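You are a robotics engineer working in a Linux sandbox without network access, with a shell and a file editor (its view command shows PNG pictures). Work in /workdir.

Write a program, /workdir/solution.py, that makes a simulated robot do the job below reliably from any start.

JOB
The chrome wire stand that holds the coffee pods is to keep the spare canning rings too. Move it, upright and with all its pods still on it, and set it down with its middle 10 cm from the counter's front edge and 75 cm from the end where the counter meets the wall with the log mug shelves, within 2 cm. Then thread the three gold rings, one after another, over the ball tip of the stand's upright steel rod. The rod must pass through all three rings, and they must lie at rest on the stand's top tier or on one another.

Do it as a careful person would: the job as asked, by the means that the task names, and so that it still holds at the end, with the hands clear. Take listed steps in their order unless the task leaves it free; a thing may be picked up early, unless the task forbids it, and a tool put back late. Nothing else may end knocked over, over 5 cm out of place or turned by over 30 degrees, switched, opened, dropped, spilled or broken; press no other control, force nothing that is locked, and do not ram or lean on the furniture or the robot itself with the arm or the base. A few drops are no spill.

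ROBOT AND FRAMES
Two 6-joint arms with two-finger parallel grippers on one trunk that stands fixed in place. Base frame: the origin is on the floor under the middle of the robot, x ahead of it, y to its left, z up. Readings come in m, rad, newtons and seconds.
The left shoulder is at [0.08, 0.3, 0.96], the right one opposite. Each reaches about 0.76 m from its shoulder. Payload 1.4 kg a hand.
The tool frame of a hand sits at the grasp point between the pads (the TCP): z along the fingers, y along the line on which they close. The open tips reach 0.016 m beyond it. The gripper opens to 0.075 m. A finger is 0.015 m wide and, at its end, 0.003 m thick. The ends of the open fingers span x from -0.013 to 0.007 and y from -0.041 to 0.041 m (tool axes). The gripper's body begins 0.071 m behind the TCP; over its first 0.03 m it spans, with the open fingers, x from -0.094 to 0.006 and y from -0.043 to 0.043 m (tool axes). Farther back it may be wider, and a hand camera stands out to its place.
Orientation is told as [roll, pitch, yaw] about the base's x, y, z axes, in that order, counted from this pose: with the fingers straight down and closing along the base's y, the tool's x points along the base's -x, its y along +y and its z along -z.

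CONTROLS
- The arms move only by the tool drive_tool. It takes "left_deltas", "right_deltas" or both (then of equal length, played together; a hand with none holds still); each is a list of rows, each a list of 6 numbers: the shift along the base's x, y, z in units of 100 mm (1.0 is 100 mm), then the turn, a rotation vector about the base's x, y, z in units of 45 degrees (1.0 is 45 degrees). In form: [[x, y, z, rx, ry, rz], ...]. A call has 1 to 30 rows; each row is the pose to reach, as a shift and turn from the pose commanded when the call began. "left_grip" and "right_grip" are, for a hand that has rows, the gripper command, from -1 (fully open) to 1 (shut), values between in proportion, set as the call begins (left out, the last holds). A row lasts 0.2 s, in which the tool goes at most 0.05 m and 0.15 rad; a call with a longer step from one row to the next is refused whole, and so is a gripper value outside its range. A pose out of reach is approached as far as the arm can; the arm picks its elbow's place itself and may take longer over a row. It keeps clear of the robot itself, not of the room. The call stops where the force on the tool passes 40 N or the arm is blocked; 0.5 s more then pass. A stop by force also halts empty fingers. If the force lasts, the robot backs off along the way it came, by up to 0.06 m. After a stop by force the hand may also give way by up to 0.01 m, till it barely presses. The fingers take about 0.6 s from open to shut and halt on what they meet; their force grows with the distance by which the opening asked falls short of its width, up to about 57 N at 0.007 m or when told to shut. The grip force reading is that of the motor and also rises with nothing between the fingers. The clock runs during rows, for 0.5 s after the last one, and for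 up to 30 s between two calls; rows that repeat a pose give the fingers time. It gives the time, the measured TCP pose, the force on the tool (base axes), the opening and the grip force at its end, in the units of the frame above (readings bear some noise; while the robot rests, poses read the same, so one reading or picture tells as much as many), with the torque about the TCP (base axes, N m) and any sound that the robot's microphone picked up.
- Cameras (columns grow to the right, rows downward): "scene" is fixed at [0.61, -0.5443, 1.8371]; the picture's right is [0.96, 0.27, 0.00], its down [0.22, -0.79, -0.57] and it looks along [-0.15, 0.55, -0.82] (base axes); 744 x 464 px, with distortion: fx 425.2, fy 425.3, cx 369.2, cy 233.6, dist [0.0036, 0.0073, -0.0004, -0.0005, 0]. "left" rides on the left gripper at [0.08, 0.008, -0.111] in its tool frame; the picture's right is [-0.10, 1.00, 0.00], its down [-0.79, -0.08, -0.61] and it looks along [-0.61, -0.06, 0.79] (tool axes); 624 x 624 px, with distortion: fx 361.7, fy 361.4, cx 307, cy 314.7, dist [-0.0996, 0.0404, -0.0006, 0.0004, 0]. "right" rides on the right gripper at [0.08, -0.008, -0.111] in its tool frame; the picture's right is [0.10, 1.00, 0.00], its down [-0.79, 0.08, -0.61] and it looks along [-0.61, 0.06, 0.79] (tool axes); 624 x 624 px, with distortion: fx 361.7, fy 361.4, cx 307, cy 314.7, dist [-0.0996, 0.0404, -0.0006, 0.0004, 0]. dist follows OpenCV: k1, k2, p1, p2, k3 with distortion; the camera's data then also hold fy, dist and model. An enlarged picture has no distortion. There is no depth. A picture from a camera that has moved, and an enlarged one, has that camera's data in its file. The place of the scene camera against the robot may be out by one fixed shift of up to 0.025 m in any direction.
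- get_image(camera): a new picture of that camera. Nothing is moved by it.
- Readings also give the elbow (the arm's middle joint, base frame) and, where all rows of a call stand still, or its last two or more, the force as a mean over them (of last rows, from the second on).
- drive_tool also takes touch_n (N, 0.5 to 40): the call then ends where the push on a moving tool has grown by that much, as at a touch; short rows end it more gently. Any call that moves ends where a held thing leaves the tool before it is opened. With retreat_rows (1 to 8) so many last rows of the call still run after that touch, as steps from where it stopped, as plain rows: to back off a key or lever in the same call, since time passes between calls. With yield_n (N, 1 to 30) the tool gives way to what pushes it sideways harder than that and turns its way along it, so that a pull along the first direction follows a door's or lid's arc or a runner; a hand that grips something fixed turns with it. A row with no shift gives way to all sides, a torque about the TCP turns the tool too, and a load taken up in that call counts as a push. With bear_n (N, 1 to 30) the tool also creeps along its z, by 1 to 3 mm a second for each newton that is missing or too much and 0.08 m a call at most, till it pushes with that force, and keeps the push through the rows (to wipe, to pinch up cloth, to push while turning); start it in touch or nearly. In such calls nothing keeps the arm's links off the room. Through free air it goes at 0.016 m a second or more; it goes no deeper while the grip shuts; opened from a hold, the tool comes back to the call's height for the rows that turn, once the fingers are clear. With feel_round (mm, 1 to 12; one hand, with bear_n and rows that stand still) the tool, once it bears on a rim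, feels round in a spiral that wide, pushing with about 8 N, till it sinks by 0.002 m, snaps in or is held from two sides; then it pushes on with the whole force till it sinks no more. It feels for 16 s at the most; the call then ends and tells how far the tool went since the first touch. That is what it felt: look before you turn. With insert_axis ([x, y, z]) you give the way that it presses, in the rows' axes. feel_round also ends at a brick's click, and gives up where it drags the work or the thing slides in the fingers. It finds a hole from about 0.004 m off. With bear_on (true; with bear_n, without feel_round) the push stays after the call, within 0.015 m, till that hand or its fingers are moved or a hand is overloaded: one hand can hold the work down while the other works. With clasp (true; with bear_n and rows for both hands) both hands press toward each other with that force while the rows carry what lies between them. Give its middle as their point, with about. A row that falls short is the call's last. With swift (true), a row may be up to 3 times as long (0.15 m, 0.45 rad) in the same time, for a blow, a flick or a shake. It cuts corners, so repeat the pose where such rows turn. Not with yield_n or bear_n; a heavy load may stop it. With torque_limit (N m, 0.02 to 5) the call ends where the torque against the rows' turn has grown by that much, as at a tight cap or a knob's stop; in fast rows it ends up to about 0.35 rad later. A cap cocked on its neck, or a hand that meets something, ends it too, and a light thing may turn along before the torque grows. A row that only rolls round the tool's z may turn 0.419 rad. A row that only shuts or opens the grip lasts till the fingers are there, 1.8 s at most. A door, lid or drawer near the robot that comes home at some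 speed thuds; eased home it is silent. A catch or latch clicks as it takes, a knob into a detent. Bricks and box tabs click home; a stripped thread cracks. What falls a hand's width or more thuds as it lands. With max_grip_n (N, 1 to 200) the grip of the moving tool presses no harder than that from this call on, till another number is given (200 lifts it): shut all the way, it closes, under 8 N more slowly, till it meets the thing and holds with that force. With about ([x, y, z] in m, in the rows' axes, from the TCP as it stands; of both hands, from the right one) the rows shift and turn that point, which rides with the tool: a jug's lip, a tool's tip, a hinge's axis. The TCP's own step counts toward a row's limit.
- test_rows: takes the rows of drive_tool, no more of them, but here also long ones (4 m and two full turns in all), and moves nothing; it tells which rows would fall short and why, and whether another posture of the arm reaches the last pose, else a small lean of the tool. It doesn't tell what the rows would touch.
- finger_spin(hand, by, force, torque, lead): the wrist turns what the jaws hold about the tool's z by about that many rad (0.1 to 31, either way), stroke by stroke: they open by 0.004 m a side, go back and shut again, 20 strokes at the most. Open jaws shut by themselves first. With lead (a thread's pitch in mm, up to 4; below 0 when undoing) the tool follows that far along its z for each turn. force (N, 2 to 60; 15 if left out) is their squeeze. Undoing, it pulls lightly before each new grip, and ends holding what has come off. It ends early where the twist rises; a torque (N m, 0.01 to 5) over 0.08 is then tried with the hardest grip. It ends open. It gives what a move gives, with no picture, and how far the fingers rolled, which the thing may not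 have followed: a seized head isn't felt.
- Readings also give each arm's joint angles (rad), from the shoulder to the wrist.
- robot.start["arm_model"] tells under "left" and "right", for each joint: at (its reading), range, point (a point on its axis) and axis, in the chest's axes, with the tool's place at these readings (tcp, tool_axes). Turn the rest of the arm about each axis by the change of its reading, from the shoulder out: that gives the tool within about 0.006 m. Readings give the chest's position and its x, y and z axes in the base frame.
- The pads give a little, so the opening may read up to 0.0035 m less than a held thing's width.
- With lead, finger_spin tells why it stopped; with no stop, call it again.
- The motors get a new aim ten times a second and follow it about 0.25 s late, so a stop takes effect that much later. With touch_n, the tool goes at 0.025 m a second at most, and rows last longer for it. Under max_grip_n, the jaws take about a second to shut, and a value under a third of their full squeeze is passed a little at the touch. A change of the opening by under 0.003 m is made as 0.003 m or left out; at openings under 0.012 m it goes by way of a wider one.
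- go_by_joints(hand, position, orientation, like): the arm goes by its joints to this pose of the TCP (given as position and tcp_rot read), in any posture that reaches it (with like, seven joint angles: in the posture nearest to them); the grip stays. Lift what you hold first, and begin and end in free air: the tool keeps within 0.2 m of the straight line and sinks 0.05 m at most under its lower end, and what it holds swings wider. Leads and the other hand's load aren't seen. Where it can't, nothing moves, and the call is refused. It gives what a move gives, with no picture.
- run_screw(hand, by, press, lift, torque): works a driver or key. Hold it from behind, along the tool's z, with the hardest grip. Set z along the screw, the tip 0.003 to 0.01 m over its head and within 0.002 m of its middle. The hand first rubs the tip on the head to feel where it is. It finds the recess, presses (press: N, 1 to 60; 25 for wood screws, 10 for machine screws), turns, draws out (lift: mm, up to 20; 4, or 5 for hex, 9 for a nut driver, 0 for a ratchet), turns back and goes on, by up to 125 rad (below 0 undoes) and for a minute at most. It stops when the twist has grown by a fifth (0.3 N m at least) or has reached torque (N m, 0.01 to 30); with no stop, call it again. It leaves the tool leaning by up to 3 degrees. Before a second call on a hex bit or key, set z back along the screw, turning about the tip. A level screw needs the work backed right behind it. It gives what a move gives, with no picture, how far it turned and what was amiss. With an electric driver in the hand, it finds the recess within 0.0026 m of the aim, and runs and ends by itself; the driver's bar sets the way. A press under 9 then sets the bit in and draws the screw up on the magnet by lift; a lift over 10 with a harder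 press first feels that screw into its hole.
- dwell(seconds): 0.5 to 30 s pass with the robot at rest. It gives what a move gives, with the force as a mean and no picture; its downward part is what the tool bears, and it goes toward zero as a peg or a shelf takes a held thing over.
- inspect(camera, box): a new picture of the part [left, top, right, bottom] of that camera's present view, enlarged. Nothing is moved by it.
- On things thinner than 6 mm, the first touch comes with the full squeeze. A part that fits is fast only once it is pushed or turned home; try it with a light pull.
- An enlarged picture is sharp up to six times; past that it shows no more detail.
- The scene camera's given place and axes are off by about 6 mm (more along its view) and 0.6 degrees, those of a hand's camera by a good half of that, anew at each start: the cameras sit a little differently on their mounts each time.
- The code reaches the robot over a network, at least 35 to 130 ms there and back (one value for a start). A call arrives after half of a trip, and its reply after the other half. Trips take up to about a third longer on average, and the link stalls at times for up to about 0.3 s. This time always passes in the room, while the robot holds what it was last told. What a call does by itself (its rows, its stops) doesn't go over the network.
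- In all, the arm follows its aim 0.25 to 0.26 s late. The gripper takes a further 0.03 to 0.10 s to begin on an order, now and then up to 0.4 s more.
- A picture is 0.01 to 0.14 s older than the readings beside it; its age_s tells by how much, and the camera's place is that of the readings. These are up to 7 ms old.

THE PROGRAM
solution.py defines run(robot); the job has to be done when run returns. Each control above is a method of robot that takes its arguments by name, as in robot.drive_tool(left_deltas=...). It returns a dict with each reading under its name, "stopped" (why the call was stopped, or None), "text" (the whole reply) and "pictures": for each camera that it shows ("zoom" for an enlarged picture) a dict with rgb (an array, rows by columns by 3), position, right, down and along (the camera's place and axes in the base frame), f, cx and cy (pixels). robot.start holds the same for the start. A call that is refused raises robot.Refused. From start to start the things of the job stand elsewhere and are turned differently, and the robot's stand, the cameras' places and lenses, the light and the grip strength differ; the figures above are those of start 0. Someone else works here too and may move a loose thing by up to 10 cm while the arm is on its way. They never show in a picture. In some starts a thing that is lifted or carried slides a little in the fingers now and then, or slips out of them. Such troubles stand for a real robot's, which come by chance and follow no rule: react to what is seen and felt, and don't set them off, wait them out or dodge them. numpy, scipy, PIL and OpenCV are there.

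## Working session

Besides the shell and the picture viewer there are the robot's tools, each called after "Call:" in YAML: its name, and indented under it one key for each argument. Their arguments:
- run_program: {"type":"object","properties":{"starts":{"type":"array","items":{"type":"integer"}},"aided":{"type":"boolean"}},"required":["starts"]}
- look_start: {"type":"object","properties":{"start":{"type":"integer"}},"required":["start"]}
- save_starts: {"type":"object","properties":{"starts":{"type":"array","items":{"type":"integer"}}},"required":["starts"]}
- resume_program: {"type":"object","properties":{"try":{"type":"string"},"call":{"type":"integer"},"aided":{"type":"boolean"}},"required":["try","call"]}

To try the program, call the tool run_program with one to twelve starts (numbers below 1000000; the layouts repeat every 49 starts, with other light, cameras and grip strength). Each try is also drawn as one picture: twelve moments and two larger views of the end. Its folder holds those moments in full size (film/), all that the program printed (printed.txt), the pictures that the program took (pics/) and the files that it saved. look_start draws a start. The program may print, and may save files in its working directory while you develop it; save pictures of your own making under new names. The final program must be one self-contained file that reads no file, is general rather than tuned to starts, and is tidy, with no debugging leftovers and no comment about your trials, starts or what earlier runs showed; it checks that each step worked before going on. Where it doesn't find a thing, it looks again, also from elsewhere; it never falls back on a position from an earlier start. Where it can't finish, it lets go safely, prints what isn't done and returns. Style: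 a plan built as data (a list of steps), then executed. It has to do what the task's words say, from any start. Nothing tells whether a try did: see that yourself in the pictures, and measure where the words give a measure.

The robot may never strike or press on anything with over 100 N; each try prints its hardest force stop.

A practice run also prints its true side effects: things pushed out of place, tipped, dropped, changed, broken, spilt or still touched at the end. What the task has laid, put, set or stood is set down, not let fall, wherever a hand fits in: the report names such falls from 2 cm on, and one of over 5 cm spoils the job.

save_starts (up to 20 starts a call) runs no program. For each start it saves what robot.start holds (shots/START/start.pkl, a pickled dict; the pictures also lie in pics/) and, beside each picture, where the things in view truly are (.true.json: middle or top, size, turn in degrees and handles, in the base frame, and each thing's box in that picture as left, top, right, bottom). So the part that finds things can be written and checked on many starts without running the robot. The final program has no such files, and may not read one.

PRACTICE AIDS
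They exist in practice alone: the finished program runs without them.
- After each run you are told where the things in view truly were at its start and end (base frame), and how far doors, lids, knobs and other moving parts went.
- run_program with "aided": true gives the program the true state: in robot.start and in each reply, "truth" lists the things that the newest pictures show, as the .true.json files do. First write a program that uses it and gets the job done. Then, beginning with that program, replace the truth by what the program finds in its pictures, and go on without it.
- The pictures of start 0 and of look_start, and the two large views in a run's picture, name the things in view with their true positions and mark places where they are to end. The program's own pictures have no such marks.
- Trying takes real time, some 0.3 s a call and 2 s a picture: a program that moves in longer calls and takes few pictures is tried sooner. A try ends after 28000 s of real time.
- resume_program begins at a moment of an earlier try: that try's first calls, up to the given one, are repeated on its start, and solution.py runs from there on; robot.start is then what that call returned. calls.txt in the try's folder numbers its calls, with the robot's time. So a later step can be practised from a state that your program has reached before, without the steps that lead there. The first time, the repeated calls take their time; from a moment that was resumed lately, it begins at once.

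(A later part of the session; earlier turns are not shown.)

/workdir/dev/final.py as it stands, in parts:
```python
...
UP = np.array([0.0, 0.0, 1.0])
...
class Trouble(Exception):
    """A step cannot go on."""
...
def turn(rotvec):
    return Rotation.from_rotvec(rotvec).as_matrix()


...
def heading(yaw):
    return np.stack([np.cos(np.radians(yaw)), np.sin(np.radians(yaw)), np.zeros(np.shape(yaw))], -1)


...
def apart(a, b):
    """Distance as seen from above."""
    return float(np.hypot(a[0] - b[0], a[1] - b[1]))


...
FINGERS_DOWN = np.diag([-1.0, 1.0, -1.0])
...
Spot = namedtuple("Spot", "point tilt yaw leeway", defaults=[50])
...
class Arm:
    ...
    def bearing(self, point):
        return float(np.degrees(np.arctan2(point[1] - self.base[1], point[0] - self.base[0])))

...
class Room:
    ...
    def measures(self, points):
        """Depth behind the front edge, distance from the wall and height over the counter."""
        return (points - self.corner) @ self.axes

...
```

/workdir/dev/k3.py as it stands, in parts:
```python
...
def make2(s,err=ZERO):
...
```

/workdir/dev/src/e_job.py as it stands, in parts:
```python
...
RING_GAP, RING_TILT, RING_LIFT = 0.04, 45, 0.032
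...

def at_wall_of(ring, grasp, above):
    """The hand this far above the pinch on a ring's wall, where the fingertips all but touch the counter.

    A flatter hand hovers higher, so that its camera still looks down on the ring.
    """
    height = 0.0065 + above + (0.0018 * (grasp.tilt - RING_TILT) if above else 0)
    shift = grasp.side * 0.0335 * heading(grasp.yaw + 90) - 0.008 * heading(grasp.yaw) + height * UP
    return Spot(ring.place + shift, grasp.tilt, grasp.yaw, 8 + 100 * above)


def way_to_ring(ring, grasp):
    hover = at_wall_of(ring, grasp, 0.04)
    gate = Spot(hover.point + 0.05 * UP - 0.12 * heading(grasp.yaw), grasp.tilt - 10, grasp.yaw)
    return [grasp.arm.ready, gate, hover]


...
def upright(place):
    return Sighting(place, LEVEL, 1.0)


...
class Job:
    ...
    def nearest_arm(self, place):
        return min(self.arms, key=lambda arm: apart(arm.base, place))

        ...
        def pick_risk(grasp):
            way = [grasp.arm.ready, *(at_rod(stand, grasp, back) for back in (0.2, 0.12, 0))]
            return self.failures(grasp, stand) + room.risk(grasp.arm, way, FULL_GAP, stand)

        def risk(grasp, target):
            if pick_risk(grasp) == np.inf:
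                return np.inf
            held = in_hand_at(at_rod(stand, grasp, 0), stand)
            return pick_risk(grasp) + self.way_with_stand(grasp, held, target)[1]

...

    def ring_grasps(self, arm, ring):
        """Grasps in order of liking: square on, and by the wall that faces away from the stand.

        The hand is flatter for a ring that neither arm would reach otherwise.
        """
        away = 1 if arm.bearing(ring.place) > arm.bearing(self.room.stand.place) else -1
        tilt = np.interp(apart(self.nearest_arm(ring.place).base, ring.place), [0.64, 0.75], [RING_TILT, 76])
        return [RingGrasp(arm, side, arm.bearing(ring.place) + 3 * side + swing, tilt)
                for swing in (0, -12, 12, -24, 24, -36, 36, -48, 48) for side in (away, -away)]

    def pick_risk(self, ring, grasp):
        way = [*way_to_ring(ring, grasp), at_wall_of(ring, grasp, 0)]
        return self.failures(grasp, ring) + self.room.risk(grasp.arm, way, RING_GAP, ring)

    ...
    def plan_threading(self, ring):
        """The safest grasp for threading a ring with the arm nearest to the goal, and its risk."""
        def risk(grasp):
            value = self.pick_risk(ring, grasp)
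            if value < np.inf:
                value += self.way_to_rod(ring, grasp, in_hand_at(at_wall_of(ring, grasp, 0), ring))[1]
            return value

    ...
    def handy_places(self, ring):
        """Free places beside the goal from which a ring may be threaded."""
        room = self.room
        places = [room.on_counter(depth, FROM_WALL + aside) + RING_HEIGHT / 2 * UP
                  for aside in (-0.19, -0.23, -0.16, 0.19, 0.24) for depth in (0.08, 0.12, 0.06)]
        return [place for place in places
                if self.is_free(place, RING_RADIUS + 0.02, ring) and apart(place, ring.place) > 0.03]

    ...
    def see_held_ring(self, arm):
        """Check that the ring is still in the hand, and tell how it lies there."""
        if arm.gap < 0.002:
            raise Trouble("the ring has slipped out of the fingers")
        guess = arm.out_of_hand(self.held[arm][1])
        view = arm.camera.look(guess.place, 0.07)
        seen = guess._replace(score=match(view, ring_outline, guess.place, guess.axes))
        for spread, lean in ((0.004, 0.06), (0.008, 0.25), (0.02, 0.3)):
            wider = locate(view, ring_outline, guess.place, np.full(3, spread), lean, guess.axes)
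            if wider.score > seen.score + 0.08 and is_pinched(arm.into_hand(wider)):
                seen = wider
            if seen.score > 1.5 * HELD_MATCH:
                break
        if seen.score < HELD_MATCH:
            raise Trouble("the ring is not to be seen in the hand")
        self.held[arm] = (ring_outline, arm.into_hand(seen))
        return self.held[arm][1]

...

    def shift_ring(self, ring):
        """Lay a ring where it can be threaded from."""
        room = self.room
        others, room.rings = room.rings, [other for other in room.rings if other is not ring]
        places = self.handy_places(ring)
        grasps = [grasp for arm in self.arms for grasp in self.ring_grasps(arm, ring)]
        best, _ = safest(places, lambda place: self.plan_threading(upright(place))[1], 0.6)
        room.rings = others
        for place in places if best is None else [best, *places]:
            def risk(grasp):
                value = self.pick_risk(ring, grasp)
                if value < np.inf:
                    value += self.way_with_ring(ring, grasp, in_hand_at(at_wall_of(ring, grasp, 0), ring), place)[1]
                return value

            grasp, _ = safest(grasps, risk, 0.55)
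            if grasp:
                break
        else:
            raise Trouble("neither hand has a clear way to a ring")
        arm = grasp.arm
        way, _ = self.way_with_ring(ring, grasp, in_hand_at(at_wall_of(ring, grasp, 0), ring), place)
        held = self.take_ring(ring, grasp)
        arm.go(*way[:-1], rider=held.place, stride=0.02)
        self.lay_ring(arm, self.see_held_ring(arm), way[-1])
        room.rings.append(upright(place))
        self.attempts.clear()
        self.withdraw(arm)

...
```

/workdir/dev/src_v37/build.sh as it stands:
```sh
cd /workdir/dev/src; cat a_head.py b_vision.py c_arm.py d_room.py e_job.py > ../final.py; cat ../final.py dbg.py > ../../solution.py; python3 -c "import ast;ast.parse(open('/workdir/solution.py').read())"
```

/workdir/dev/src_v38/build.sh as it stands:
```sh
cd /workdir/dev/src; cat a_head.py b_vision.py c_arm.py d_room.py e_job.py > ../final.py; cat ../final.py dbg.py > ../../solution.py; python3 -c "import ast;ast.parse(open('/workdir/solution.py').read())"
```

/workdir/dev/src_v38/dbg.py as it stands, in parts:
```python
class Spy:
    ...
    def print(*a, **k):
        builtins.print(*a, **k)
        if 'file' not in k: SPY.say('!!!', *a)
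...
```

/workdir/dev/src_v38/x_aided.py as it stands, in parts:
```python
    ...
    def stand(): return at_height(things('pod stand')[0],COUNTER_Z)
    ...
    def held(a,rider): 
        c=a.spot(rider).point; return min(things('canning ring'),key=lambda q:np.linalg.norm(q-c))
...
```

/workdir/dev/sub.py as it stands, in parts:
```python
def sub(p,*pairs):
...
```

View /workdir/dev/m.png

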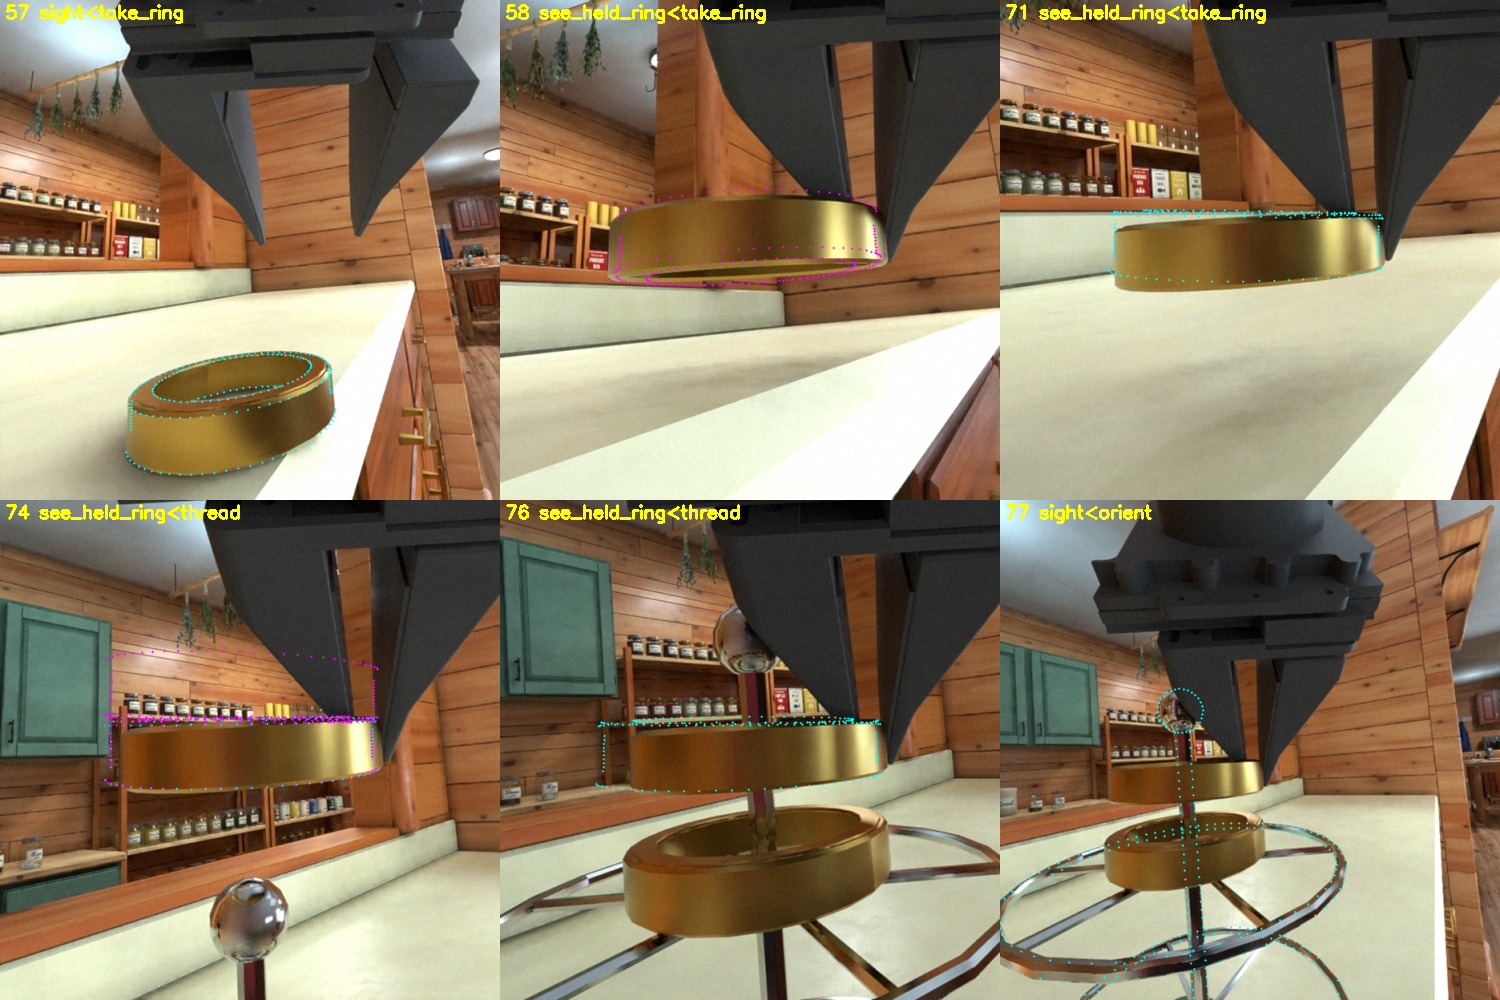

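```bash
cd /workdir/dev; python3 - <<'E'
from sub import sub
sub('e_job.py',
(('def at_wall_of(','def way_to_ring'),'''def at_wall_of(ring, grasp, above):
    """The hand this far above the pinch on a ring's wall, where the fingertips all but touch the counter.

    A flatter hand reaches farther into the ring, and hovers higher so that its camera still looks down on it.
    """
    flatter = grasp.tilt - RING_TILT
    ahead, height = 0.0004 * flatter - 0.008, 0.0065 + above + 0.0018 * flatter * (above > 0)
    shift = grasp.side * 0.0335 * heading(grasp.yaw + 90) + ahead * heading(grasp.yaw) + height * UP
    return Spot(ring.place + shift, grasp.tilt, grasp.yaw, 8 + 100 * above)


'''),
(('    def ring_grasps(self','        return [RingGrasp'),'''    def ring_grasps(self, arm, ring, tilt=RING_TILT):
        """Grasps in order of liking: square on, and by the wall that faces away from the stand."""
        away = 1 if arm.bearing(ring.place) > arm.bearing(self.room.stand.place) else -1
'''),
("for aside in (-0.19, -0.23, -0.16, 0.19, 0.24) for depth in (0.08, 0.12, 0.06)]","for aside in (-0.19, -0.23, -0.16, 0.19, 0.24, 0.15, 0.135) for depth in (0.08, 0.12, 0.055)]"),
('''            raise Trouble("the ring has slipped out of the fingers")
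''','''            raise Trouble("the ring has slipped out of the fingers")
        if self.attempts[-1].grasp.tilt > RING_TILT + 5:   # a flatter hand's camera sees no more than the ring's edge
            return self.held[arm][1]
'''),
(('    def shift_ring(self','            def risk(grasp):\n                value = self.pick_risk(ring, grasp)\n                if value < np.inf:\n                    value += self.way_with_ring'),'''    def shift_ring(self, ring):
        """Lay a ring where it can be threaded from, with a flatter hand if neither arm would reach it otherwise."""
        room = self.room
        others, room.rings = room.rings, [other for other in room.rings if other is not ring]
        places = sorted(self.handy_places(ring), key=lambda place: max(self.plan_threading(upright(place))[1], 0.6))
        room.rings = others
        tilt = np.interp(apart(self.nearest_arm(ring.place).base, ring.place), [0.65, 0.745], [RING_TILT, 78])
        grasps = [grasp for arm in self.arms for grasp in self.ring_grasps(arm, ring, tilt)]
        for place in places:
'''),
)
E
sh build.sh; awk 'length>120' final.py; cat > k4.py <<'E'
from k3 import *
class Stop(Exception): pass
rng=np.random.default_rng(0)
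for k in range(4):
    err=rng.uniform(-1,1,3)*[.008,.008,0]*(k>0)
    job=make2(36,err); room=job.room; t=time.time(); a=job.arms[0]
    if k: 
      for b in job.arms: b.skew=FINGERS_DOWN.T@turn([0,np.radians(3),0])@FINGERS_DOWN; b.shift=np.array([-.005,0,-.012])
    room.stand=upright(room.goal+rng.uniform(-1,1,3)*[.006,.006,0]); ring=room.rings[2]; room.rings=[]
    out=[]
    for p in job.handy_places(ring):
        g,r=job.plan_threading(upright(p)); m=room.measures(p)
        out.append(f"({m[0]:.3f},{m[1]-.75:.3f}) {r:.1f}"+(f" s{g.side} sw{g.yaw-a.bearing(p):.0f}" if g else ''))
    print(*out,f'{time.time()-t:.0f}s',sep=' | '); t=time.time()
    room.rings=[ring]
    def take(ring,grasp): print('   TAKE',grasp[1:],f'{time.time()-t:.0f}s'); raise Stop
    job.take_ring=take; w0=job.way_with_ring; last=[]
    def w(*a): r=w0(*a); last[:]=[a[-1],r]; return r
    job.way_with_ring=w
    try: job.shift_ring(ring)
    except Stop: print('   ',room.measures(last[0]),last[1][1],[(room.measures(s.point).round(3),round(s.yaw)) for s in last[1][0]])
E
python3 k4.py
```

```text
(0.080,-0.190) 0.4 s1 sw3 | (0.120,-0.190) 0.3 s1 sw3 | (0.055,-0.190) 0.2 s1 sw3 | (0.080,-0.230) 0.2 s1 sw3 | (0.120,-0.230) 0.1 s1 sw3 | (0.055,-0.230) 0.1 s1 sw3 | (0.080,-0.160) 0.3 s1 sw3 | (0.120,-0.160) 0.4 s1 sw3 | (0.055,-0.160) 0.4 s1 sw3 | (0.080,0.190) inf | (0.120,0.190) inf | (0.055,0.190) 0.1 s-1 sw-3 | (0.080,0.240) inf | (0.120,0.240) inf | (0.080,0.150) 0.4 s-1 sw9 | (0.120,0.150) inf | (0.055,0.150) 0.1 s-1 sw9 | (0.080,0.135) 0.2 s-1 sw21 | (0.120,0.135) inf | (0.055,0.135) 0.1 s-1 sw9 | 20s
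   TAKE (-1, -24.195585453546418, np.float64(66.89660439942799)) 45s
    [0.055 0.94  0.007] 0.22014373390725991 [(array([0.055, 0.94 , 0.039]), -21), (array([0.055, 0.94 , 0.007]), -21)]
(0.080,-0.190) 0.4 s1 sw3 | (0.120,-0.190) 0.4 s1 sw3 | (0.055,-0.190) 0.2 s1 sw3 | (0.080,-0.230) 0.3 s1 sw3 | (0.120,-0.230) 0.1 s1 sw3 | (0.055,-0.230) 0.1 s1 sw3 | (0.080,-0.160) 0.2 s1 sw3 | (0.120,-0.160) 0.3 s1 sw3 | (0.055,-0.160) 0.3 s1 sw3 | (0.080,0.190) inf | (0.120,0.190) inf | (0.055,0.190) 0.1 s-1 sw-3 | (0.080,0.240) inf | (0.120,0.240) inf | (0.080,0.150) 0.3 s-1 sw9 | (0.120,0.150) inf | (0.055,0.150) 0.1 s-1 sw9 | (0.080,0.135) 0.2 s-1 sw21 | (0.120,0.135) inf | (0.055,0.135) 0.1 s-1 sw9 | 19s
   TAKE (-1, -23.72889052914351, np.float64(68.6156359326801)) 43s
    [0.055 0.94  0.007] 0.21767255871620805 [(array([0.055, 0.94 , 0.039]), -21), (array([0.055, 0.94 , 0.007]), -21)]
(0.080,-0.190) 0.4 s1 sw3 | (0.120,-0.190) 0.4 s1 sw3 | (0.055,-0.190) 0.3 s1 sw3 | (0.080,-0.230) 0.3 s1 sw3 | (0.120,-0.230) 0.1 s1 sw3 | (0.055,-0.230) 0.1 s1 sw3 | (0.080,-0.160) 0.3 s1 sw3 | (0.120,-0.160) 0.4 s1 sw3 | (0.055,-0.160) 0.4 s1 sw3 | (0.080,0.190) inf | (0.120,0.190) inf | (0.055,0.190) inf | (0.080,0.240) inf | (0.120,0.240) inf | (0.080,0.150) 0.4 s-1 sw9 | (0.120,0.150) inf | (0.055,0.150) 0.1 s-1 sw9 | (0.080,0.135) 0.2 s-1 sw21 | (0.120,0.135) inf | (0.055,0.135) 0.1 s-1 sw9 | 23s
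   TAKE (-1, -24.438946106623696, np.float64(71.30751042748699)) 44s
    [0.08  0.9   0.007] 0.16993087855217193 [(array([0.08 , 0.9  , 0.039]), -3), (array([0.08 , 0.9  , 0.007]), -3)]
(0.080,-0.190) 0.3 s1 sw3 | (0.120,-0.190) 0.3 s1 sw3 | (0.055,-0.190) 0.2 s1 sw3 | (0.080,-0.230) 0.2 s1 sw3 | (0.120,-0.230) 0.1 s1 sw3 | (0.055,-0.230) 0.1 s1 sw3 | (0.080,-0.160) 0.2 s1 sw3 | (0.120,-0.160) 0.3 s1 sw3 | (0.055,-0.160) 0.3 s1 sw3 | (0.080,0.190) inf | (0.120,0.190) inf | (0.055,0.190) 0.1 s-1 sw-3 | (0.080,0.240) inf | (0.120,0.240) inf | (0.080,0.150) 0.5 s-1 sw9 | (0.120,0.150) inf | (0.055,0.150) 0.1 s-1 sw9 | (0.080,0.135) 0.2 s-1 sw21 | (0.120,0.135) inf | (0.055,0.135) 0.1 s-1 sw9 | 18s
   TAKE (-1, -24.23597971849711, np.float64(67.63349619131021)) 44s
    [0.055 0.94  0.007] 0.24247761775341725 [(array([0.055, 0.94 , 0.039]), -21), (array([0.055, 0.94 , 0.007]), -21)]
```

```bash
cd /workdir; wc -l dev/src/*.py dev/final.py; cat dev/build.sh; cat dev/src/a_head.py
```

```text
    65 dev/src/a_head.py
   345 dev/src/b_vision.py
   273 dev/src/c_arm.py
   101 dev/src/d_room.py
    88 dev/src/dbg.py
   785 dev/src/e_job.py
    86 dev/src/x_aided.py
  1569 dev/final.py
  3312 total
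cd /workdir/dev/src; cat a_head.py b_vision.py c_arm.py d_room.py e_job.py > ../final.py; cat ../final.py dbg.py > ../../solution.py; python3 -c "import ast;ast.parse(open('/workdir/solution.py').read())"
"""Move the pod stand to its new place, then thread the three canning rings over its rod.

The scene camera finds the counter's corner and the things on it. Every grasp and every
threading is then aimed with the hand's own camera, by fitting the thing's known outline.
Lengths are in metres; the hand's tilt (from straight down) and yaw are in degrees.
"""
from collections import Counter, namedtuple
from functools import cache

import cv2
import numpy as np
from scipy.spatial.transform import Rotation

# The job.
FROM_EDGE, FROM_WALL = 0.10, 0.75
RING_COUNT = 3

# Sizes of the things and of the fixed furniture.
COUNTER_Z = 0.91
COUNTER_SPAN = ((0.40, 0.90), (-0.70, 0.70))   # where things are sought: from the robot, across and along the counter
SLAB_THICKNESS, SLAB_CHAMFER, HANDLES_PROUD = 0.035, 0.0075, 0.015
TRIM_DEPTH, TRIM_HEIGHTS = 0.02, (0.005, 0.06)
POD_COUNT, POD_RIM, POD_TOP = 4, 0.0215, 0.052
BASE_RADIUS, BASE_HEIGHT = 0.0742, 0.0075
HOOP_RADIUS, HOOP_HEIGHTS, WIRE_RADIUS = 0.0699, (0.0904, 0.1654), 0.0018
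TIER_HEIGHT = HOOP_HEIGHTS[1] + WIRE_RADIUS
ROD_RADIUS, BALL_RADIUS, BALL_HEIGHT = 0.0033, 0.0108, 0.2393
RING_RADIUS, RING_HOLE, RING_HEIGHT = 0.0368, 0.0292, 0.015
RING_WALL, RING_CHAMFER = 0.0024, 0.0014
CANISTER_RADIUS, CANISTER_HEIGHT, LABEL_HEIGHTS = 0.043, 0.25, (0.03, 0.17)

UP = np.array([0.0, 0.0, 1.0])
ZERO = np.zeros(3)
LEVEL = np.eye(3)


class Trouble(Exception):
    """A step cannot go on."""


def unit(vectors):
    return vectors / (np.linalg.norm(vectors, axis=-1, keepdims=True) + 1e-12)


def turn(rotvec):
    return Rotation.from_rotvec(rotvec).as_matrix()


def rotvec_of(matrix):
    return Rotation.from_matrix(matrix).as_rotvec()


def heading(yaw):
    return np.stack([np.cos(np.radians(yaw)), np.sin(np.radians(yaw)), np.zeros(np.shape(yaw))], -1)


def at_height(point, z):
    return np.array([point[0], point[1], z])


def apart(a, b):
    """Distance as seen from above."""
    return float(np.hypot(a[0] - b[0], a[1] - b[1]))
```

```bash
cd /workdir; cat dev/src/e_job.py | head -520
```

```text
# ---------------------------------------------------------------------------- grasps

GRIP_HEIGHTS = (0.197, 0.204, BALL_HEIGHT, BALL_HEIGHT)   # on the stand, by the number of rings on its rod
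STAND_LIFT, STAND_WEIGHT = 0.030, 4.8
RING_GAP, RING_TILT, RING_LIFT = 0.04, 45, 0.032
OVER_BALL = BALL_HEIGHT + BALL_RADIUS + 0.034
ON_ROD = 0.034   # a ring whose middle is nearer to the rod than this lies round it
STAND_MATCH, TIP_MATCH, RING_MATCH, HELD_MATCH = 0.34, 0.4, 0.48, 0.38

StandGrasp = namedtuple("StandGrasp", "arm tilt yaw height", defaults=[GRIP_HEIGHTS[0]])
RingGrasp = namedtuple("RingGrasp", "arm side yaw tilt")   # side: +1 pinches the ring's left wall, -1 its right one
Attempt = namedtuple("Attempt", "grasp place")


def at_rod(stand, grasp, back):
    """The level hand, this far short of its grip on the rod. From afar it looks down on the stand."""
    grip = stand.place + grasp.height * stand.axes[:, 2] - back * heading(grasp.yaw)
    return Spot(grip, 45, grasp.yaw) if back > 0.15 else Spot(grip, grasp.tilt, grasp.yaw, 2)


def at_wall_of(ring, grasp, above):
    """The hand this far above the pinch on a ring's wall, where the fingertips all but touch the counter.

    A flatter hand reaches farther into the ring, and hovers higher so that its camera still looks down on it.
    """
    flatter = grasp.tilt - RING_TILT
    ahead, height = 0.0004 * flatter - 0.008, 0.0065 + above + 0.0018 * flatter * (above > 0)
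    shift = grasp.side * 0.0335 * heading(grasp.yaw + 90) + ahead * heading(grasp.yaw) + height * UP
    return Spot(ring.place + shift, grasp.tilt, grasp.yaw, 8 + 100 * above)


def way_to_ring(ring, grasp):
    hover = at_wall_of(ring, grasp, 0.04)
    gate = Spot(hover.point + 0.05 * UP - 0.12 * heading(grasp.yaw), grasp.tilt - 10, grasp.yaw)
    return [grasp.arm.ready, gate, hover]


def in_hand_at(spot, thing):
    """How a thing would lie in a hand that takes it at a spot."""
    axes = hand_axes(spot.tilt, spot.yaw)
    return thing._replace(place=(thing.place - spot.point) @ axes, axes=axes.T @ thing.axes)


def upright(place):
    return Sighting(place, LEVEL, 1.0)


def lean_of(thing, against=upright(ZERO)):
    return float(np.degrees(np.arccos(min(thing.axes[:, 2] @ against.axes[:, 2], 1.0))))


def is_clear_ring(view, seen):
    return seen.score > RING_MATCH and ring_evidence(view, seen.place[None])[0] > 0.57


def is_pinched(held):
    """Whether a ring, given in the tool frame, has its wall between the fingertips."""
    x, y, z = held.place @ held.axes
    return np.hypot(np.hypot(x, y) - RING_RADIUS + RING_WALL / 2, z) < 0.017


def rested(thing, eye, z, middle):
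    """A thing seen from afar, slid along the line of sight to the height z if it seems to stand flat there."""
    if lean_of(thing) > 4 or abs(thing.place[2] - z) > 0.012:
        return thing
    sight = thing.place + middle * UP - eye
    return thing._replace(place=thing.place + sight * (z - thing.place[2]) / sight[2], axes=LEVEL)


# ---------------------------------------------------------------------------- job

class Job:
    """The actions of the plan and their checks."""

    def __init__(self, robot):
        self.arms = Arm(robot, "left"), Arm(robot, "right")
        self.scene = Camera(robot, "scene")
        self.room = Room()
        self.drawn_back = self.counter_seen = self.levelled = self.lined_up = self.surveyed = self.stack_seen = False
        self.usual_shift = ZERO   # between the arms' readings and the scene camera
        self.held = {}   # arm: the thing in its hand, in the tool frame
        self.pods = 0    # the most that have shown on the stand since it was last set down
        self.aimed_at = ZERO   # where the stand was last to be set down
        self.attempts = []   # the grasps tried since a thing was last brought to its place, and where

    def nearest_arm(self, place):
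        return min(self.arms, key=lambda arm: apart(arm.base, place))

    # Finding things.

    def search(self, find):
        """Let find use the scene camera, then the hands' cameras from several places, until it succeeds."""
        if find(self.scene):
            return True
        for arm in self.arms:
            inward = -35 * np.sign(arm.base[1])
            lookouts = [Spot(at_height(arm.base + 0.25 * heading(swing), 1.12), 20, self.room.yaw + swing)
                        for swing in (inward, 0)]
            arm.go(arm.ready)
            found = any(arm.try_go(spot) and (find(self.scene) or find(arm.camera)) for spot in lookouts)
            arm.go(arm.ready, arm.home)
            if found:
                return True
        return False

    def find_counter(self):
        """Tell roughly which way the counter runs. An arm that is turned towards it rests the other way."""
        def find(camera):
            view = camera.look()
            edge = max((find_front_edge(view, yaw, 0.003) for yaw in range(-60, 61, 15)), key=lambda edge: edge.score)
            if edge.score > 1.2 * FRONT_MATCH:
                self.room.yaw, self.counter_seen = edge.yaw, True
            return self.counter_seen

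        self.search(find)
        for arm in self.arms:
            arm.facing = -self.room.yaw if self.room.yaw * arm.base[1] > 0 else 0.0

    def see_stand(self, camera):
        """The stand as a camera sees it: near its last place, or else anywhere along the counter."""
        areas = [(self.room.ahead(0.65, along), 0.2) for along in (0.45, 0.15, -0.15, -0.45)]
        lean = 0.06 if camera.arm else 0.02
        if self.room.stand:
            areas.insert(0, (self.room.stand.place, 0.05))
        for middle, spread in areas:
            view = camera.look(middle + 0.125 * UP, spread + 0.1)
            seen = locate(view, stand_outline, middle, np.array([spread, spread, 0.02]), lean)
            if seen.score < STAND_MATCH:
                seen = locate(view, stand_outline, middle, np.array([spread, spread, 0.02]), 0.2)
            if seen.score > 0.8 * STAND_MATCH and spread > 0.1:
                view = camera.look(seen.place + 0.125 * UP, 0.15)
                seen = locate(view, stand_outline, seen.place, np.full(3, 0.015), 0.03, seen.axes)
            if seen.score > STAND_MATCH:
                return seen, view
        return None, None

    def see_rings(self, camera, whole):
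        found = []
        for place in ring_candidates(whole, self.room.yaw):
            view = camera.look(place, 0.07)
            seen = locate(view, ring_outline, place, np.array([0.025, 0.025, 0.025]), 0.06 if camera.arm else 0.02)
            if is_clear_ring(view, seen) and all(apart(seen.place, other.place) > 0.04 for other in found):
                found.append(seen)
            if len(found) == RING_COUNT:
                break
        return found

    def find_stand(self):
        def find(camera):
            seen, view = self.see_stand(camera)
            if seen:
                self.room.stand = rested(seen, view.eye, COUNTER_Z, 0.125)
                self.pods = max(self.pods, count_pods(view, seen))
            return seen is not None

        if not self.search(find):
            raise Trouble("the stand is nowhere to be seen")
        return self.room.stand

    def look_at_pods(self):
        def find(camera):
            seen, view = self.see_stand(camera)
            self.pods = max(self.pods, count_pods(view, seen) if seen else 0)
            return self.pods >= POD_COUNT

        self.search(find)

    def stand_has_moved(self):
        """Whether the scene camera shows the stand away from its last place; the new place is noted."""
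        last = self.room.stand.place
        view = self.scene.look(last + 0.125 * UP, 0.23)
        if match(view, stand_outline, last) > STAND_MATCH:
            return False
        seen = locate(view, stand_outline, last, np.array([0.12, 0.12, 0.01]), 0.02)
        if seen.score < STAND_MATCH or apart(seen.place, last) < 0.015:
            return False
        self.room.stand = rested(seen, view.eye, COUNTER_Z, 0.125)
        return True

    def survey(self):
        """Look anew where the stand, the canister and the loose rings are."""
        room = self.room
        room.rings = []

        def find(camera):
            whole = camera.look()
            if camera is self.scene:
                seen = locate(whole, canister_outline, room.ahead(0.7, 0.05), np.array([0.2, 0.25, 0.005]))
                room.canister = seen if seen.score > 0.55 else room.canister
            for seen in self.see_rings(camera, whole):
                ring = rested(seen, whole.eye, COUNTER_Z + RING_HEIGHT / 2, 0)
                if all(apart(ring.place, other.place) > 0.05 for other in room.rings):
                    room.rings.append(ring)
            return len(room.rings) + room.threaded >= RING_COUNT

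        self.find_stand()
        self.search(find)
        self.stack_seen &= len(room.rings) + room.threaded == RING_COUNT
        self.surveyed = True

    def level_scene_camera(self):
        """Tell the counter's plane by the seeming sizes of the things on it."""
        stand, _ = self.see_stand(self.scene)
        things = [(ring, COUNTER_Z + RING_HEIGHT / 2) for ring in self.see_rings(self.scene, self.scene.look())]
        things += [(stand, COUNTER_Z)] * (2 if stand else 0)
        if not things:
            raise Trouble("the scene camera shows neither the stand nor a ring")
        self.scene.level(*zip(*things))
        self.room.stand, self.levelled = stand, True

    def see_corner(self, camera):
        """Measure where the front edge meets the wall, and keep the best measurement. A hand's is only a rough one."""
        room, whole = self.room, camera.look()
        edge = find_front_edge(self.scene.look() if camera.arm else whole, room.yaw)
        if edge.score < FRONT_MATCH and camera.arm:
            edge = find_front_edge(whole, room.yaw)
        if edge.score < FRONT_MATCH:
            return False
        inward, along = heading(edge.yaw), heading(edge.yaw - 90)
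        near = edge.distance * inward - 0.55 * along + COUNTER_Z * UP
        view = camera.look(near + 0.13 * inward, 0.2)
        corner, score = find_wall(view, counter_colour(whole, edge.yaw), near, along)
        score *= 0.05 if camera.arm else 1
        if score > room.corner_score:
            room.yaw, room.corner, room.corner_score = edge.yaw, corner, score
        return self.knows_corner()

    def find_corner(self):
        self.search(self.see_corner)

    def knows_corner(self):
        return self.room.corner is not None

    def sight(self, arm, outline, thing, size, spread, lean):
        """A thing at rest as a hand sees it. Its known height and lean tell how the hand truly lies."""
        is_ring = outline is ring_outline
        middle = thing.place if is_ring else thing.place + 0.125 * UP
        view = arm.camera.look(middle, size + spread)
        spreads = np.array([spread, spread, min(0.7 * spread, 0.03)])
        for widen in (1, 1.6):
            seen = locate(view, outline, thing.place, widen * spreads, widen * lean, thing.axes)
            if is_clear_ring(view, seen) if is_ring else seen.score > STAND_MATCH:
                break
        else:
            raise Trouble(f"the {arm.side} hand does not see the thing where it was")
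        if lean_of(seen, thing) > 14.5 or abs(seen.place - thing.place)[2] > max(spread, 0.05):
            raise Trouble(f"the thing before the {arm.side} hand does not lie as it did")
        seen_in_hand = arm.into_hand(seen)
        arm.align(seen.axes[:, 2], thing.axes[:, 2])
        arm.shift = arm.shift + (thing.place - arm.out_of_hand(seen_in_hand).place) * UP
        return thing._replace(place=arm.out_of_hand(seen_in_hand).place, score=seen.score)

    def orient(self, arm, size, spread, lean):
        """Let a hand tell from the stand how it lies against the room."""
        seen = self.sight(arm, stand_outline, self.room.stand, size, spread, lean)
        arm.shift = arm.shift + self.room.stand.place - seen.place

    def orient_by_ball(self, arm):
        """The same from close over the stand. The ball mirrors its surroundings, so only its direction counts."""
        foot = self.room.stand.place
        view = arm.camera.look(foot + (BALL_HEIGHT - 0.015) * UP, 0.05)
        seen = locate(view, tip_outline, foot, np.array([0.024, 0.022, 0.018]))
        expected, found = (place + BALL_HEIGHT * UP - view.eye for place in (foot, seen.place))
        miss = expected - unit(found) * np.linalg.norm(expected)
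        if seen.score < TIP_MATCH or np.linalg.norm(miss) > 0.028:
            raise Trouble("the ball is not where it was")
        arm.shift = arm.shift + miss

    def line_up(self):
        """Bring the arms into line with the scene camera, by a hand's look at the stand."""
        stand = self.find_stand()
        arm = self.nearest_arm(stand.place)
        arm.go(arm.ready, at_rod(stand, StandGrasp(arm, 45, arm.bearing(stand.place) + 15), 0.22))
        by_hand = self.sight(arm, stand_outline, stand, 0.13, 0.08, 0.1)
        by_scene, view = self.see_stand(self.scene)
        self.room.stand = rested(by_scene, view.eye, COUNTER_Z, 0.125) if by_scene else stand
        if apart(self.room.stand.place, by_hand.place) > 0.06:
            raise Trouble("the cameras disagree on where the stand is")
        self.usual_shift = arm.shift + self.room.stand.place - by_hand.place
        for each in self.arms:
            each.shift = self.usual_shift
        self.lined_up = True
        self.withdraw(arm)

    # Getting out of the way.

    def draw_back(self):
        for arm in self.arms:
            now = arm.spot()
            arm.go(moved(now, max(0.97 - now.point[2], 0) * UP - 0.05 * heading(arm.bearing(now.point))), arm.home)
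            arm.anchor()
        self.drawn_back = self.hands_clear()

    def hands_clear(self):
        return not self.held and all(arm.is_home for arm in self.arms)

    def withdraw(self, arm):
        """Take an empty hand home, backwards or over whatever is in the way."""
        now = arm.spot()
        if arm.is_home:
            return
        back = -np.clip(apart(now.point, arm.base) - 0.3, 0, 0.14) * heading(now.yaw)
        rises = (0, 0.03, 0.1, 0.2) if arm.gap > 0.06 else (0.035, 0.1, 0.2)   # half-open fingers may be astride a ring
        ways = [[moved(now, rise * UP), moved(now, rise * UP + back), arm.ready, arm.home] for rise in rises]
        way = self.knows_corner() and safest(ways, lambda way: self.room.risk(arm, [now, *way], arm.gap))[0]
        arm.go(*(way or ways[0]), load=0)
        arm.anchor()

    def let_go(self):
        """Set down whatever a hand still holds, take both hands home, and forget how they seemed to lie."""
        for arm in self.arms:
            outline, held = self.held.get(arm, (None, None))
            if outline is stand_outline and arm.gap > 0.002:
                self.lower_stand(arm, held, at_height(arm.spot(held.place).point, COUNTER_Z))
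                self.release_stand(arm)
            elif self.lined_up and not arm.is_home:
                self.stand_has_moved()
                if outline is ring_outline and arm.gap > 0.002:
                    self.put_ring_aside(arm, held)
            self.held.pop(arm, None)
            self.withdraw(arm)
            arm.skew, arm.shift = LEVEL, self.usual_shift
        self.stack_seen = False

    def failures(self, grasp, thing):
        """Added risk for a hand, and more for a grasp, that has already failed on a thing where it is now."""
        return sum(0.3 + 0.6 * (tried[:2] == grasp[:2] and abs(tried.yaw - grasp.yaw) < 6)
                   for tried, place in self.attempts if tried.arm is grasp.arm and apart(place, thing.place) < 0.02)

    # Moving the stand.

    def way_with_stand(self, grasp, held, target, lean=1):
        """The safest way for the stand's foot, just over the counter, and its risk. It may lean so far to get there."""
        room, arm, start = self.room, grasp.arm, self.room.stand.place
        (depth, here), (_, there) = room.measures(start)[:2], room.measures(target)[:2]
        lead = np.clip(there - here, -0.2, 0.2) / 2

        def way(lane, first):
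            places = [room.on_counter(lane, here + first), room.on_counter(lane, there - lead), target]
            return [Spot(at_height(place, COUNTER_Z + STAND_LIFT), grasp.tilt, arm.bearing(place) + 5, lean + 2)
                    for place in places]

        lifted = Spot(at_height(start, COUNTER_Z + STAND_LIFT), grasp.tilt, grasp.yaw, lean + 2)
        ways = [way(lane, first) for lane in (0.085, 0.06, 0.13) for first in (lead, lead / 3)]
        if arm.reach(ways[0][-1]._replace(leeway=lean), held.place, arm.q) is None:
            return None, np.inf
        return safest(ways, lambda way: room.risk(arm, [lifted, *way], 0.008, room.stand, held, STAND_SPHERES), 0.6)

    def stand_targets(self):
        """The goal, and then free places on the way from which the other hand can take the stand on."""
        room = self.room
        stages = [room.on_counter(depth, FROM_WALL - short)
                  for depth in (0.09, 0.13, 0.065) for short in (0.05, 0.035, 0.08, 0.12, 0.16, 0.2, 0.25, 0.3, 0.02)]
        return [room.goal, *(place for place in stages
                             if self.is_free(place, BASE_RADIUS) and apart(place, room.stand.place) > 0.03)]

    def plan_stand(self):
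        """The safest grasp that takes the stand to the best target that can be reached, or None."""
        room, stand = self.room, self.room.stand
        arms = sorted(self.arms, key=lambda arm: apart(arm.base, stand.place))
        grasps = [StandGrasp(arm, tilt, arm.bearing(stand.place) + swing, GRIP_HEIGHTS[room.threaded])
                  for arm in arms for tilt in (85, 90) for swing in (10, 20, 0, 30, -10)]

        @cache
        def pick_risk(grasp):
            way = [grasp.arm.ready, *(at_rod(stand, grasp, back) for back in (0.2, 0.12, 0))]
            return self.failures(grasp, stand) + room.risk(grasp.arm, way, FULL_GAP, stand)

        def risk(grasp, target):
            if pick_risk(grasp) == np.inf:
                return np.inf
            held = in_hand_at(at_rod(stand, grasp, 0), stand)
            return pick_risk(grasp) + self.way_with_stand(grasp, held, target)[1]

        plans = (safest(grasps, lambda grasp: risk(grasp, target), 0.7)[0] for target in self.stand_targets())
        return next((grasp for grasp in plans if grasp), None)

    def take_stand(self, grasp):
        """Close in on the rod, looking at each stage, and shut the fingers on it."""
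        arm, room = grasp.arm, self.room
        tolerance = 0.06 if self.failures(grasp, room.stand) else 0.04
        self.attempts.append(Attempt(grasp, room.stand.place))
        arm.set_gap(FULL_GAP)
        arm.go(arm.ready, at_rod(room.stand, grasp, 0.2))
        for back in (0.12, 0.06, 0, 0, 0):
            before, spread = room.stand, 0.04 if back > 0.05 else 0.025
            room.stand = self.sight(arm, stand_outline, before, 0.13, spread, 3 * spread)
            if apart(room.stand.place, before.place) > (tolerance if back > 0.05 else spread):
                raise Trouble("the stand has been moved")
            spot = at_rod(room.stand, grasp, back)
            if np.linalg.norm(spot.point - arm.spot().point) < 0.004:
                break
            arm.go(spot, stride=0.03 if back else 0.015, within=0.01 if back else 0.003)
        held = arm.into_hand(room.stand)
        arm.set_gap(0)
        if not 0.004 < arm.gap < (0.012 if grasp.height < BALL_HEIGHT else 0.026):
            arm.set_gap(FULL_GAP)
            raise Trouble("the fingers did not close on the rod")
        held = held._replace(place=held.place - [0, (held.place + grasp.height * held.axes[:, 2])[1], 0])
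        self.held[arm] = (stand_outline, held)
        return held

    def see_held_stand(self, arm):
        """Check that the stand still hangs in the hand, and tell how. The hand's skew takes up its lean."""
        held = self.held[arm][1]
        if arm.gap < 0.004:
            raise Trouble("the stand has slipped out of the fingers")
        guess = arm.out_of_hand(held)
        for camera in (self.scene, arm.camera):
            view = camera.look(guess.place + 0.125 * UP, 0.17)
            for lean in (0.04, 0.2):
                seen = locate(view, stand_outline, guess.place, np.full(3, 0.02 + 0.1 * lean), lean, guess.axes)
                if seen.score > STAND_MATCH:
                    arm.align(guess.axes[:, 2], seen.axes[:, 2])
                    self.held[arm] = (stand_outline, arm.into_hand(seen))
                    return self.held[arm][1]
        raise Trouble("the stand is not to be seen in the hand")

    def lower_stand(self, arm, held, place):
        """Bring the stand's foot to the counter, then let the counter take its weight."""
        for height, stride, load in ((0.003, 0.01, arm.load), (-0.005, 0.0015, 0)):
            spot = arm.spot(held.place)._replace(point=place + height * UP)
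            arm.try_go(spot, rider=held.place, stride=stride, load=load)

    def release_stand(self, arm):
        foot = arm.spot(self.held[arm][1].place).point
        if foot[2] > COUNTER_Z + 0.012:
            raise Trouble("the stand does not come down on the counter")
        arm.set_gap(FULL_GAP)
        del self.held[arm]
        self.room.stand, self.pods = upright(at_height(foot, COUNTER_Z)), 0

    def carry_stand(self, grasp, spots):
        """Lift the stand and carry it through the spots, looking every so often whether it has slid or leans."""
        arm = grasp.arm
        foot, height = self.held[arm][1].place, COUNTER_Z + STAND_LIFT
        now = arm.spot(foot)
        lifted = now._replace(point=at_height(now.point, height))
        arm.go(lifted, rider=foot, stride=0.008, load=STAND_WEIGHT)
        for _ in range(2):
            if arm.gap > 0.004 and arm.spot(foot).point[2] < height - STAND_LIFT / 2:
                arm.go(lifted, rider=foot, load=arm.weigh(height, foot))
        legs = zip([lifted._replace(tilt=grasp.tilt), *spots], spots)
        for spot in (spot for a, b in legs for spot in between(a, b, 1 + int(apart(a.point, b.point) / 0.13))):
            if apart(arm.spot(foot).point, spot.point) > 0.02:
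                load = arm.weigh(height, foot)
                foot = self.see_held_stand(arm).place
                now = arm.spot(foot)
                level = Spot(at_height(now.point, height), spot.tilt, now.yaw)
                arm.go(level, spot._replace(leeway=10), rider=foot, stride=0.028, load=load)

    def place_stand(self, grasp, target):
        """Set the held stand down on the target, lifting it again if it lands askew."""
        arm = grasp.arm
        over = Spot(target + 0.8 * STAND_LIFT * UP, grasp.tilt, arm.spot().yaw, 10)
        for tries_left in (2, 1, 0):
            for _ in range(3):
                held = self.see_held_stand(arm)
                if np.linalg.norm((arm.out_of_hand(held).place - over.point) * [1, 1, 0.3]) < 0.005:
                    break
                arm.go(over, rider=held.place, stride=0.015)
            load = arm.load
            self.lower_stand(arm, held, target)
            landed = arm.out_of_hand(self.see_held_stand(arm))
            if not tries_left or apart(landed.place, target) < 0.007 and landed.place[2] < COUNTER_Z + 0.008:
                break
            arm.go(over, rider=self.held[arm][1].place, stride=0.006, load=load)
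        self.release_stand(arm)

    def is_free(self, place, radius, without=None):
        others = [(ring, RING_RADIUS) for ring in self.room.rings] + [(self.room.canister, CANISTER_RADIUS)]
        return all(apart(place, thing.place) > radius + size + 0.008
                   for thing, size in others if thing is not None and thing is not without)

    def move_stand(self):
        room = self.room
        self.surveyed = False
        nearest = min(room.rings, key=lambda ring: apart(ring.place, room.goal), default=None)
        in_the_way = nearest and apart(nearest.place, room.goal) < BASE_RADIUS + RING_RADIUS + 0.006
        grasp = None if in_the_way else self.plan_stand()
        if grasp is None and nearest:
            return self.shift_ring(nearest)
        if grasp is None:
            raise Trouble("there is no clear way for the stand")
        arm = grasp.arm
        near_miss = max(apart(room.stand.place, room.goal), apart(self.aimed_at, room.goal)) < 0.02
        allowance = 0.7 * near_miss * (self.aimed_at - room.stand.place)
        held = self.take_stand(grasp)
        ways = (self.way_with_stand(grasp, held, target, lean)[0] for lean in (1, 5) for target in self.stand_targets())
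        way = next((way for way in ways if way), None)
        if way is None:
            raise Trouble("there is no clear way for the stand")
        skew = arm.skew
        try:
            self.carry_stand(grasp, way)
            self.aimed_at = at_height(way[-1].point + allowance, COUNTER_Z)
            self.place_stand(grasp, self.aimed_at)
        finally:
            arm.skew = skew
        self.attempts.clear()
        self.withdraw(arm)
        self.see_corner(self.scene)

    def stand_in_place(self):
        """Whether the stand is upright and near enough to its place, by either front edge."""
        stand = self.room.stand
        if stand is None or not self.knows_corner():
            return False
        deep, aside, _ = np.abs((stand.place - self.room.goal) @ self.room.axes)
        tolerance = 0.019 if self.stack_seen or self.room.threaded else 0.015
        return np.hypot(deep + HANDLES_PROUD / 2, aside) < tolerance and lean_of(stand) < 3

    # Taking and shifting rings.

    def ring_grasps(self, arm, ring, tilt=RING_TILT):
        """Grasps in order of liking: square on, and by the wall that faces away from the stand."""
        away = 1 if arm.bearing(ring.place) > arm.bearing(self.room.stand.place) else -1
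        return [RingGrasp(arm, side, arm.bearing(ring.place) + 3 * side + swing, tilt)
                for swing in (0, -12, 12, -24, 24, -36, 36, -48, 48) for side in (away, -away)]
```

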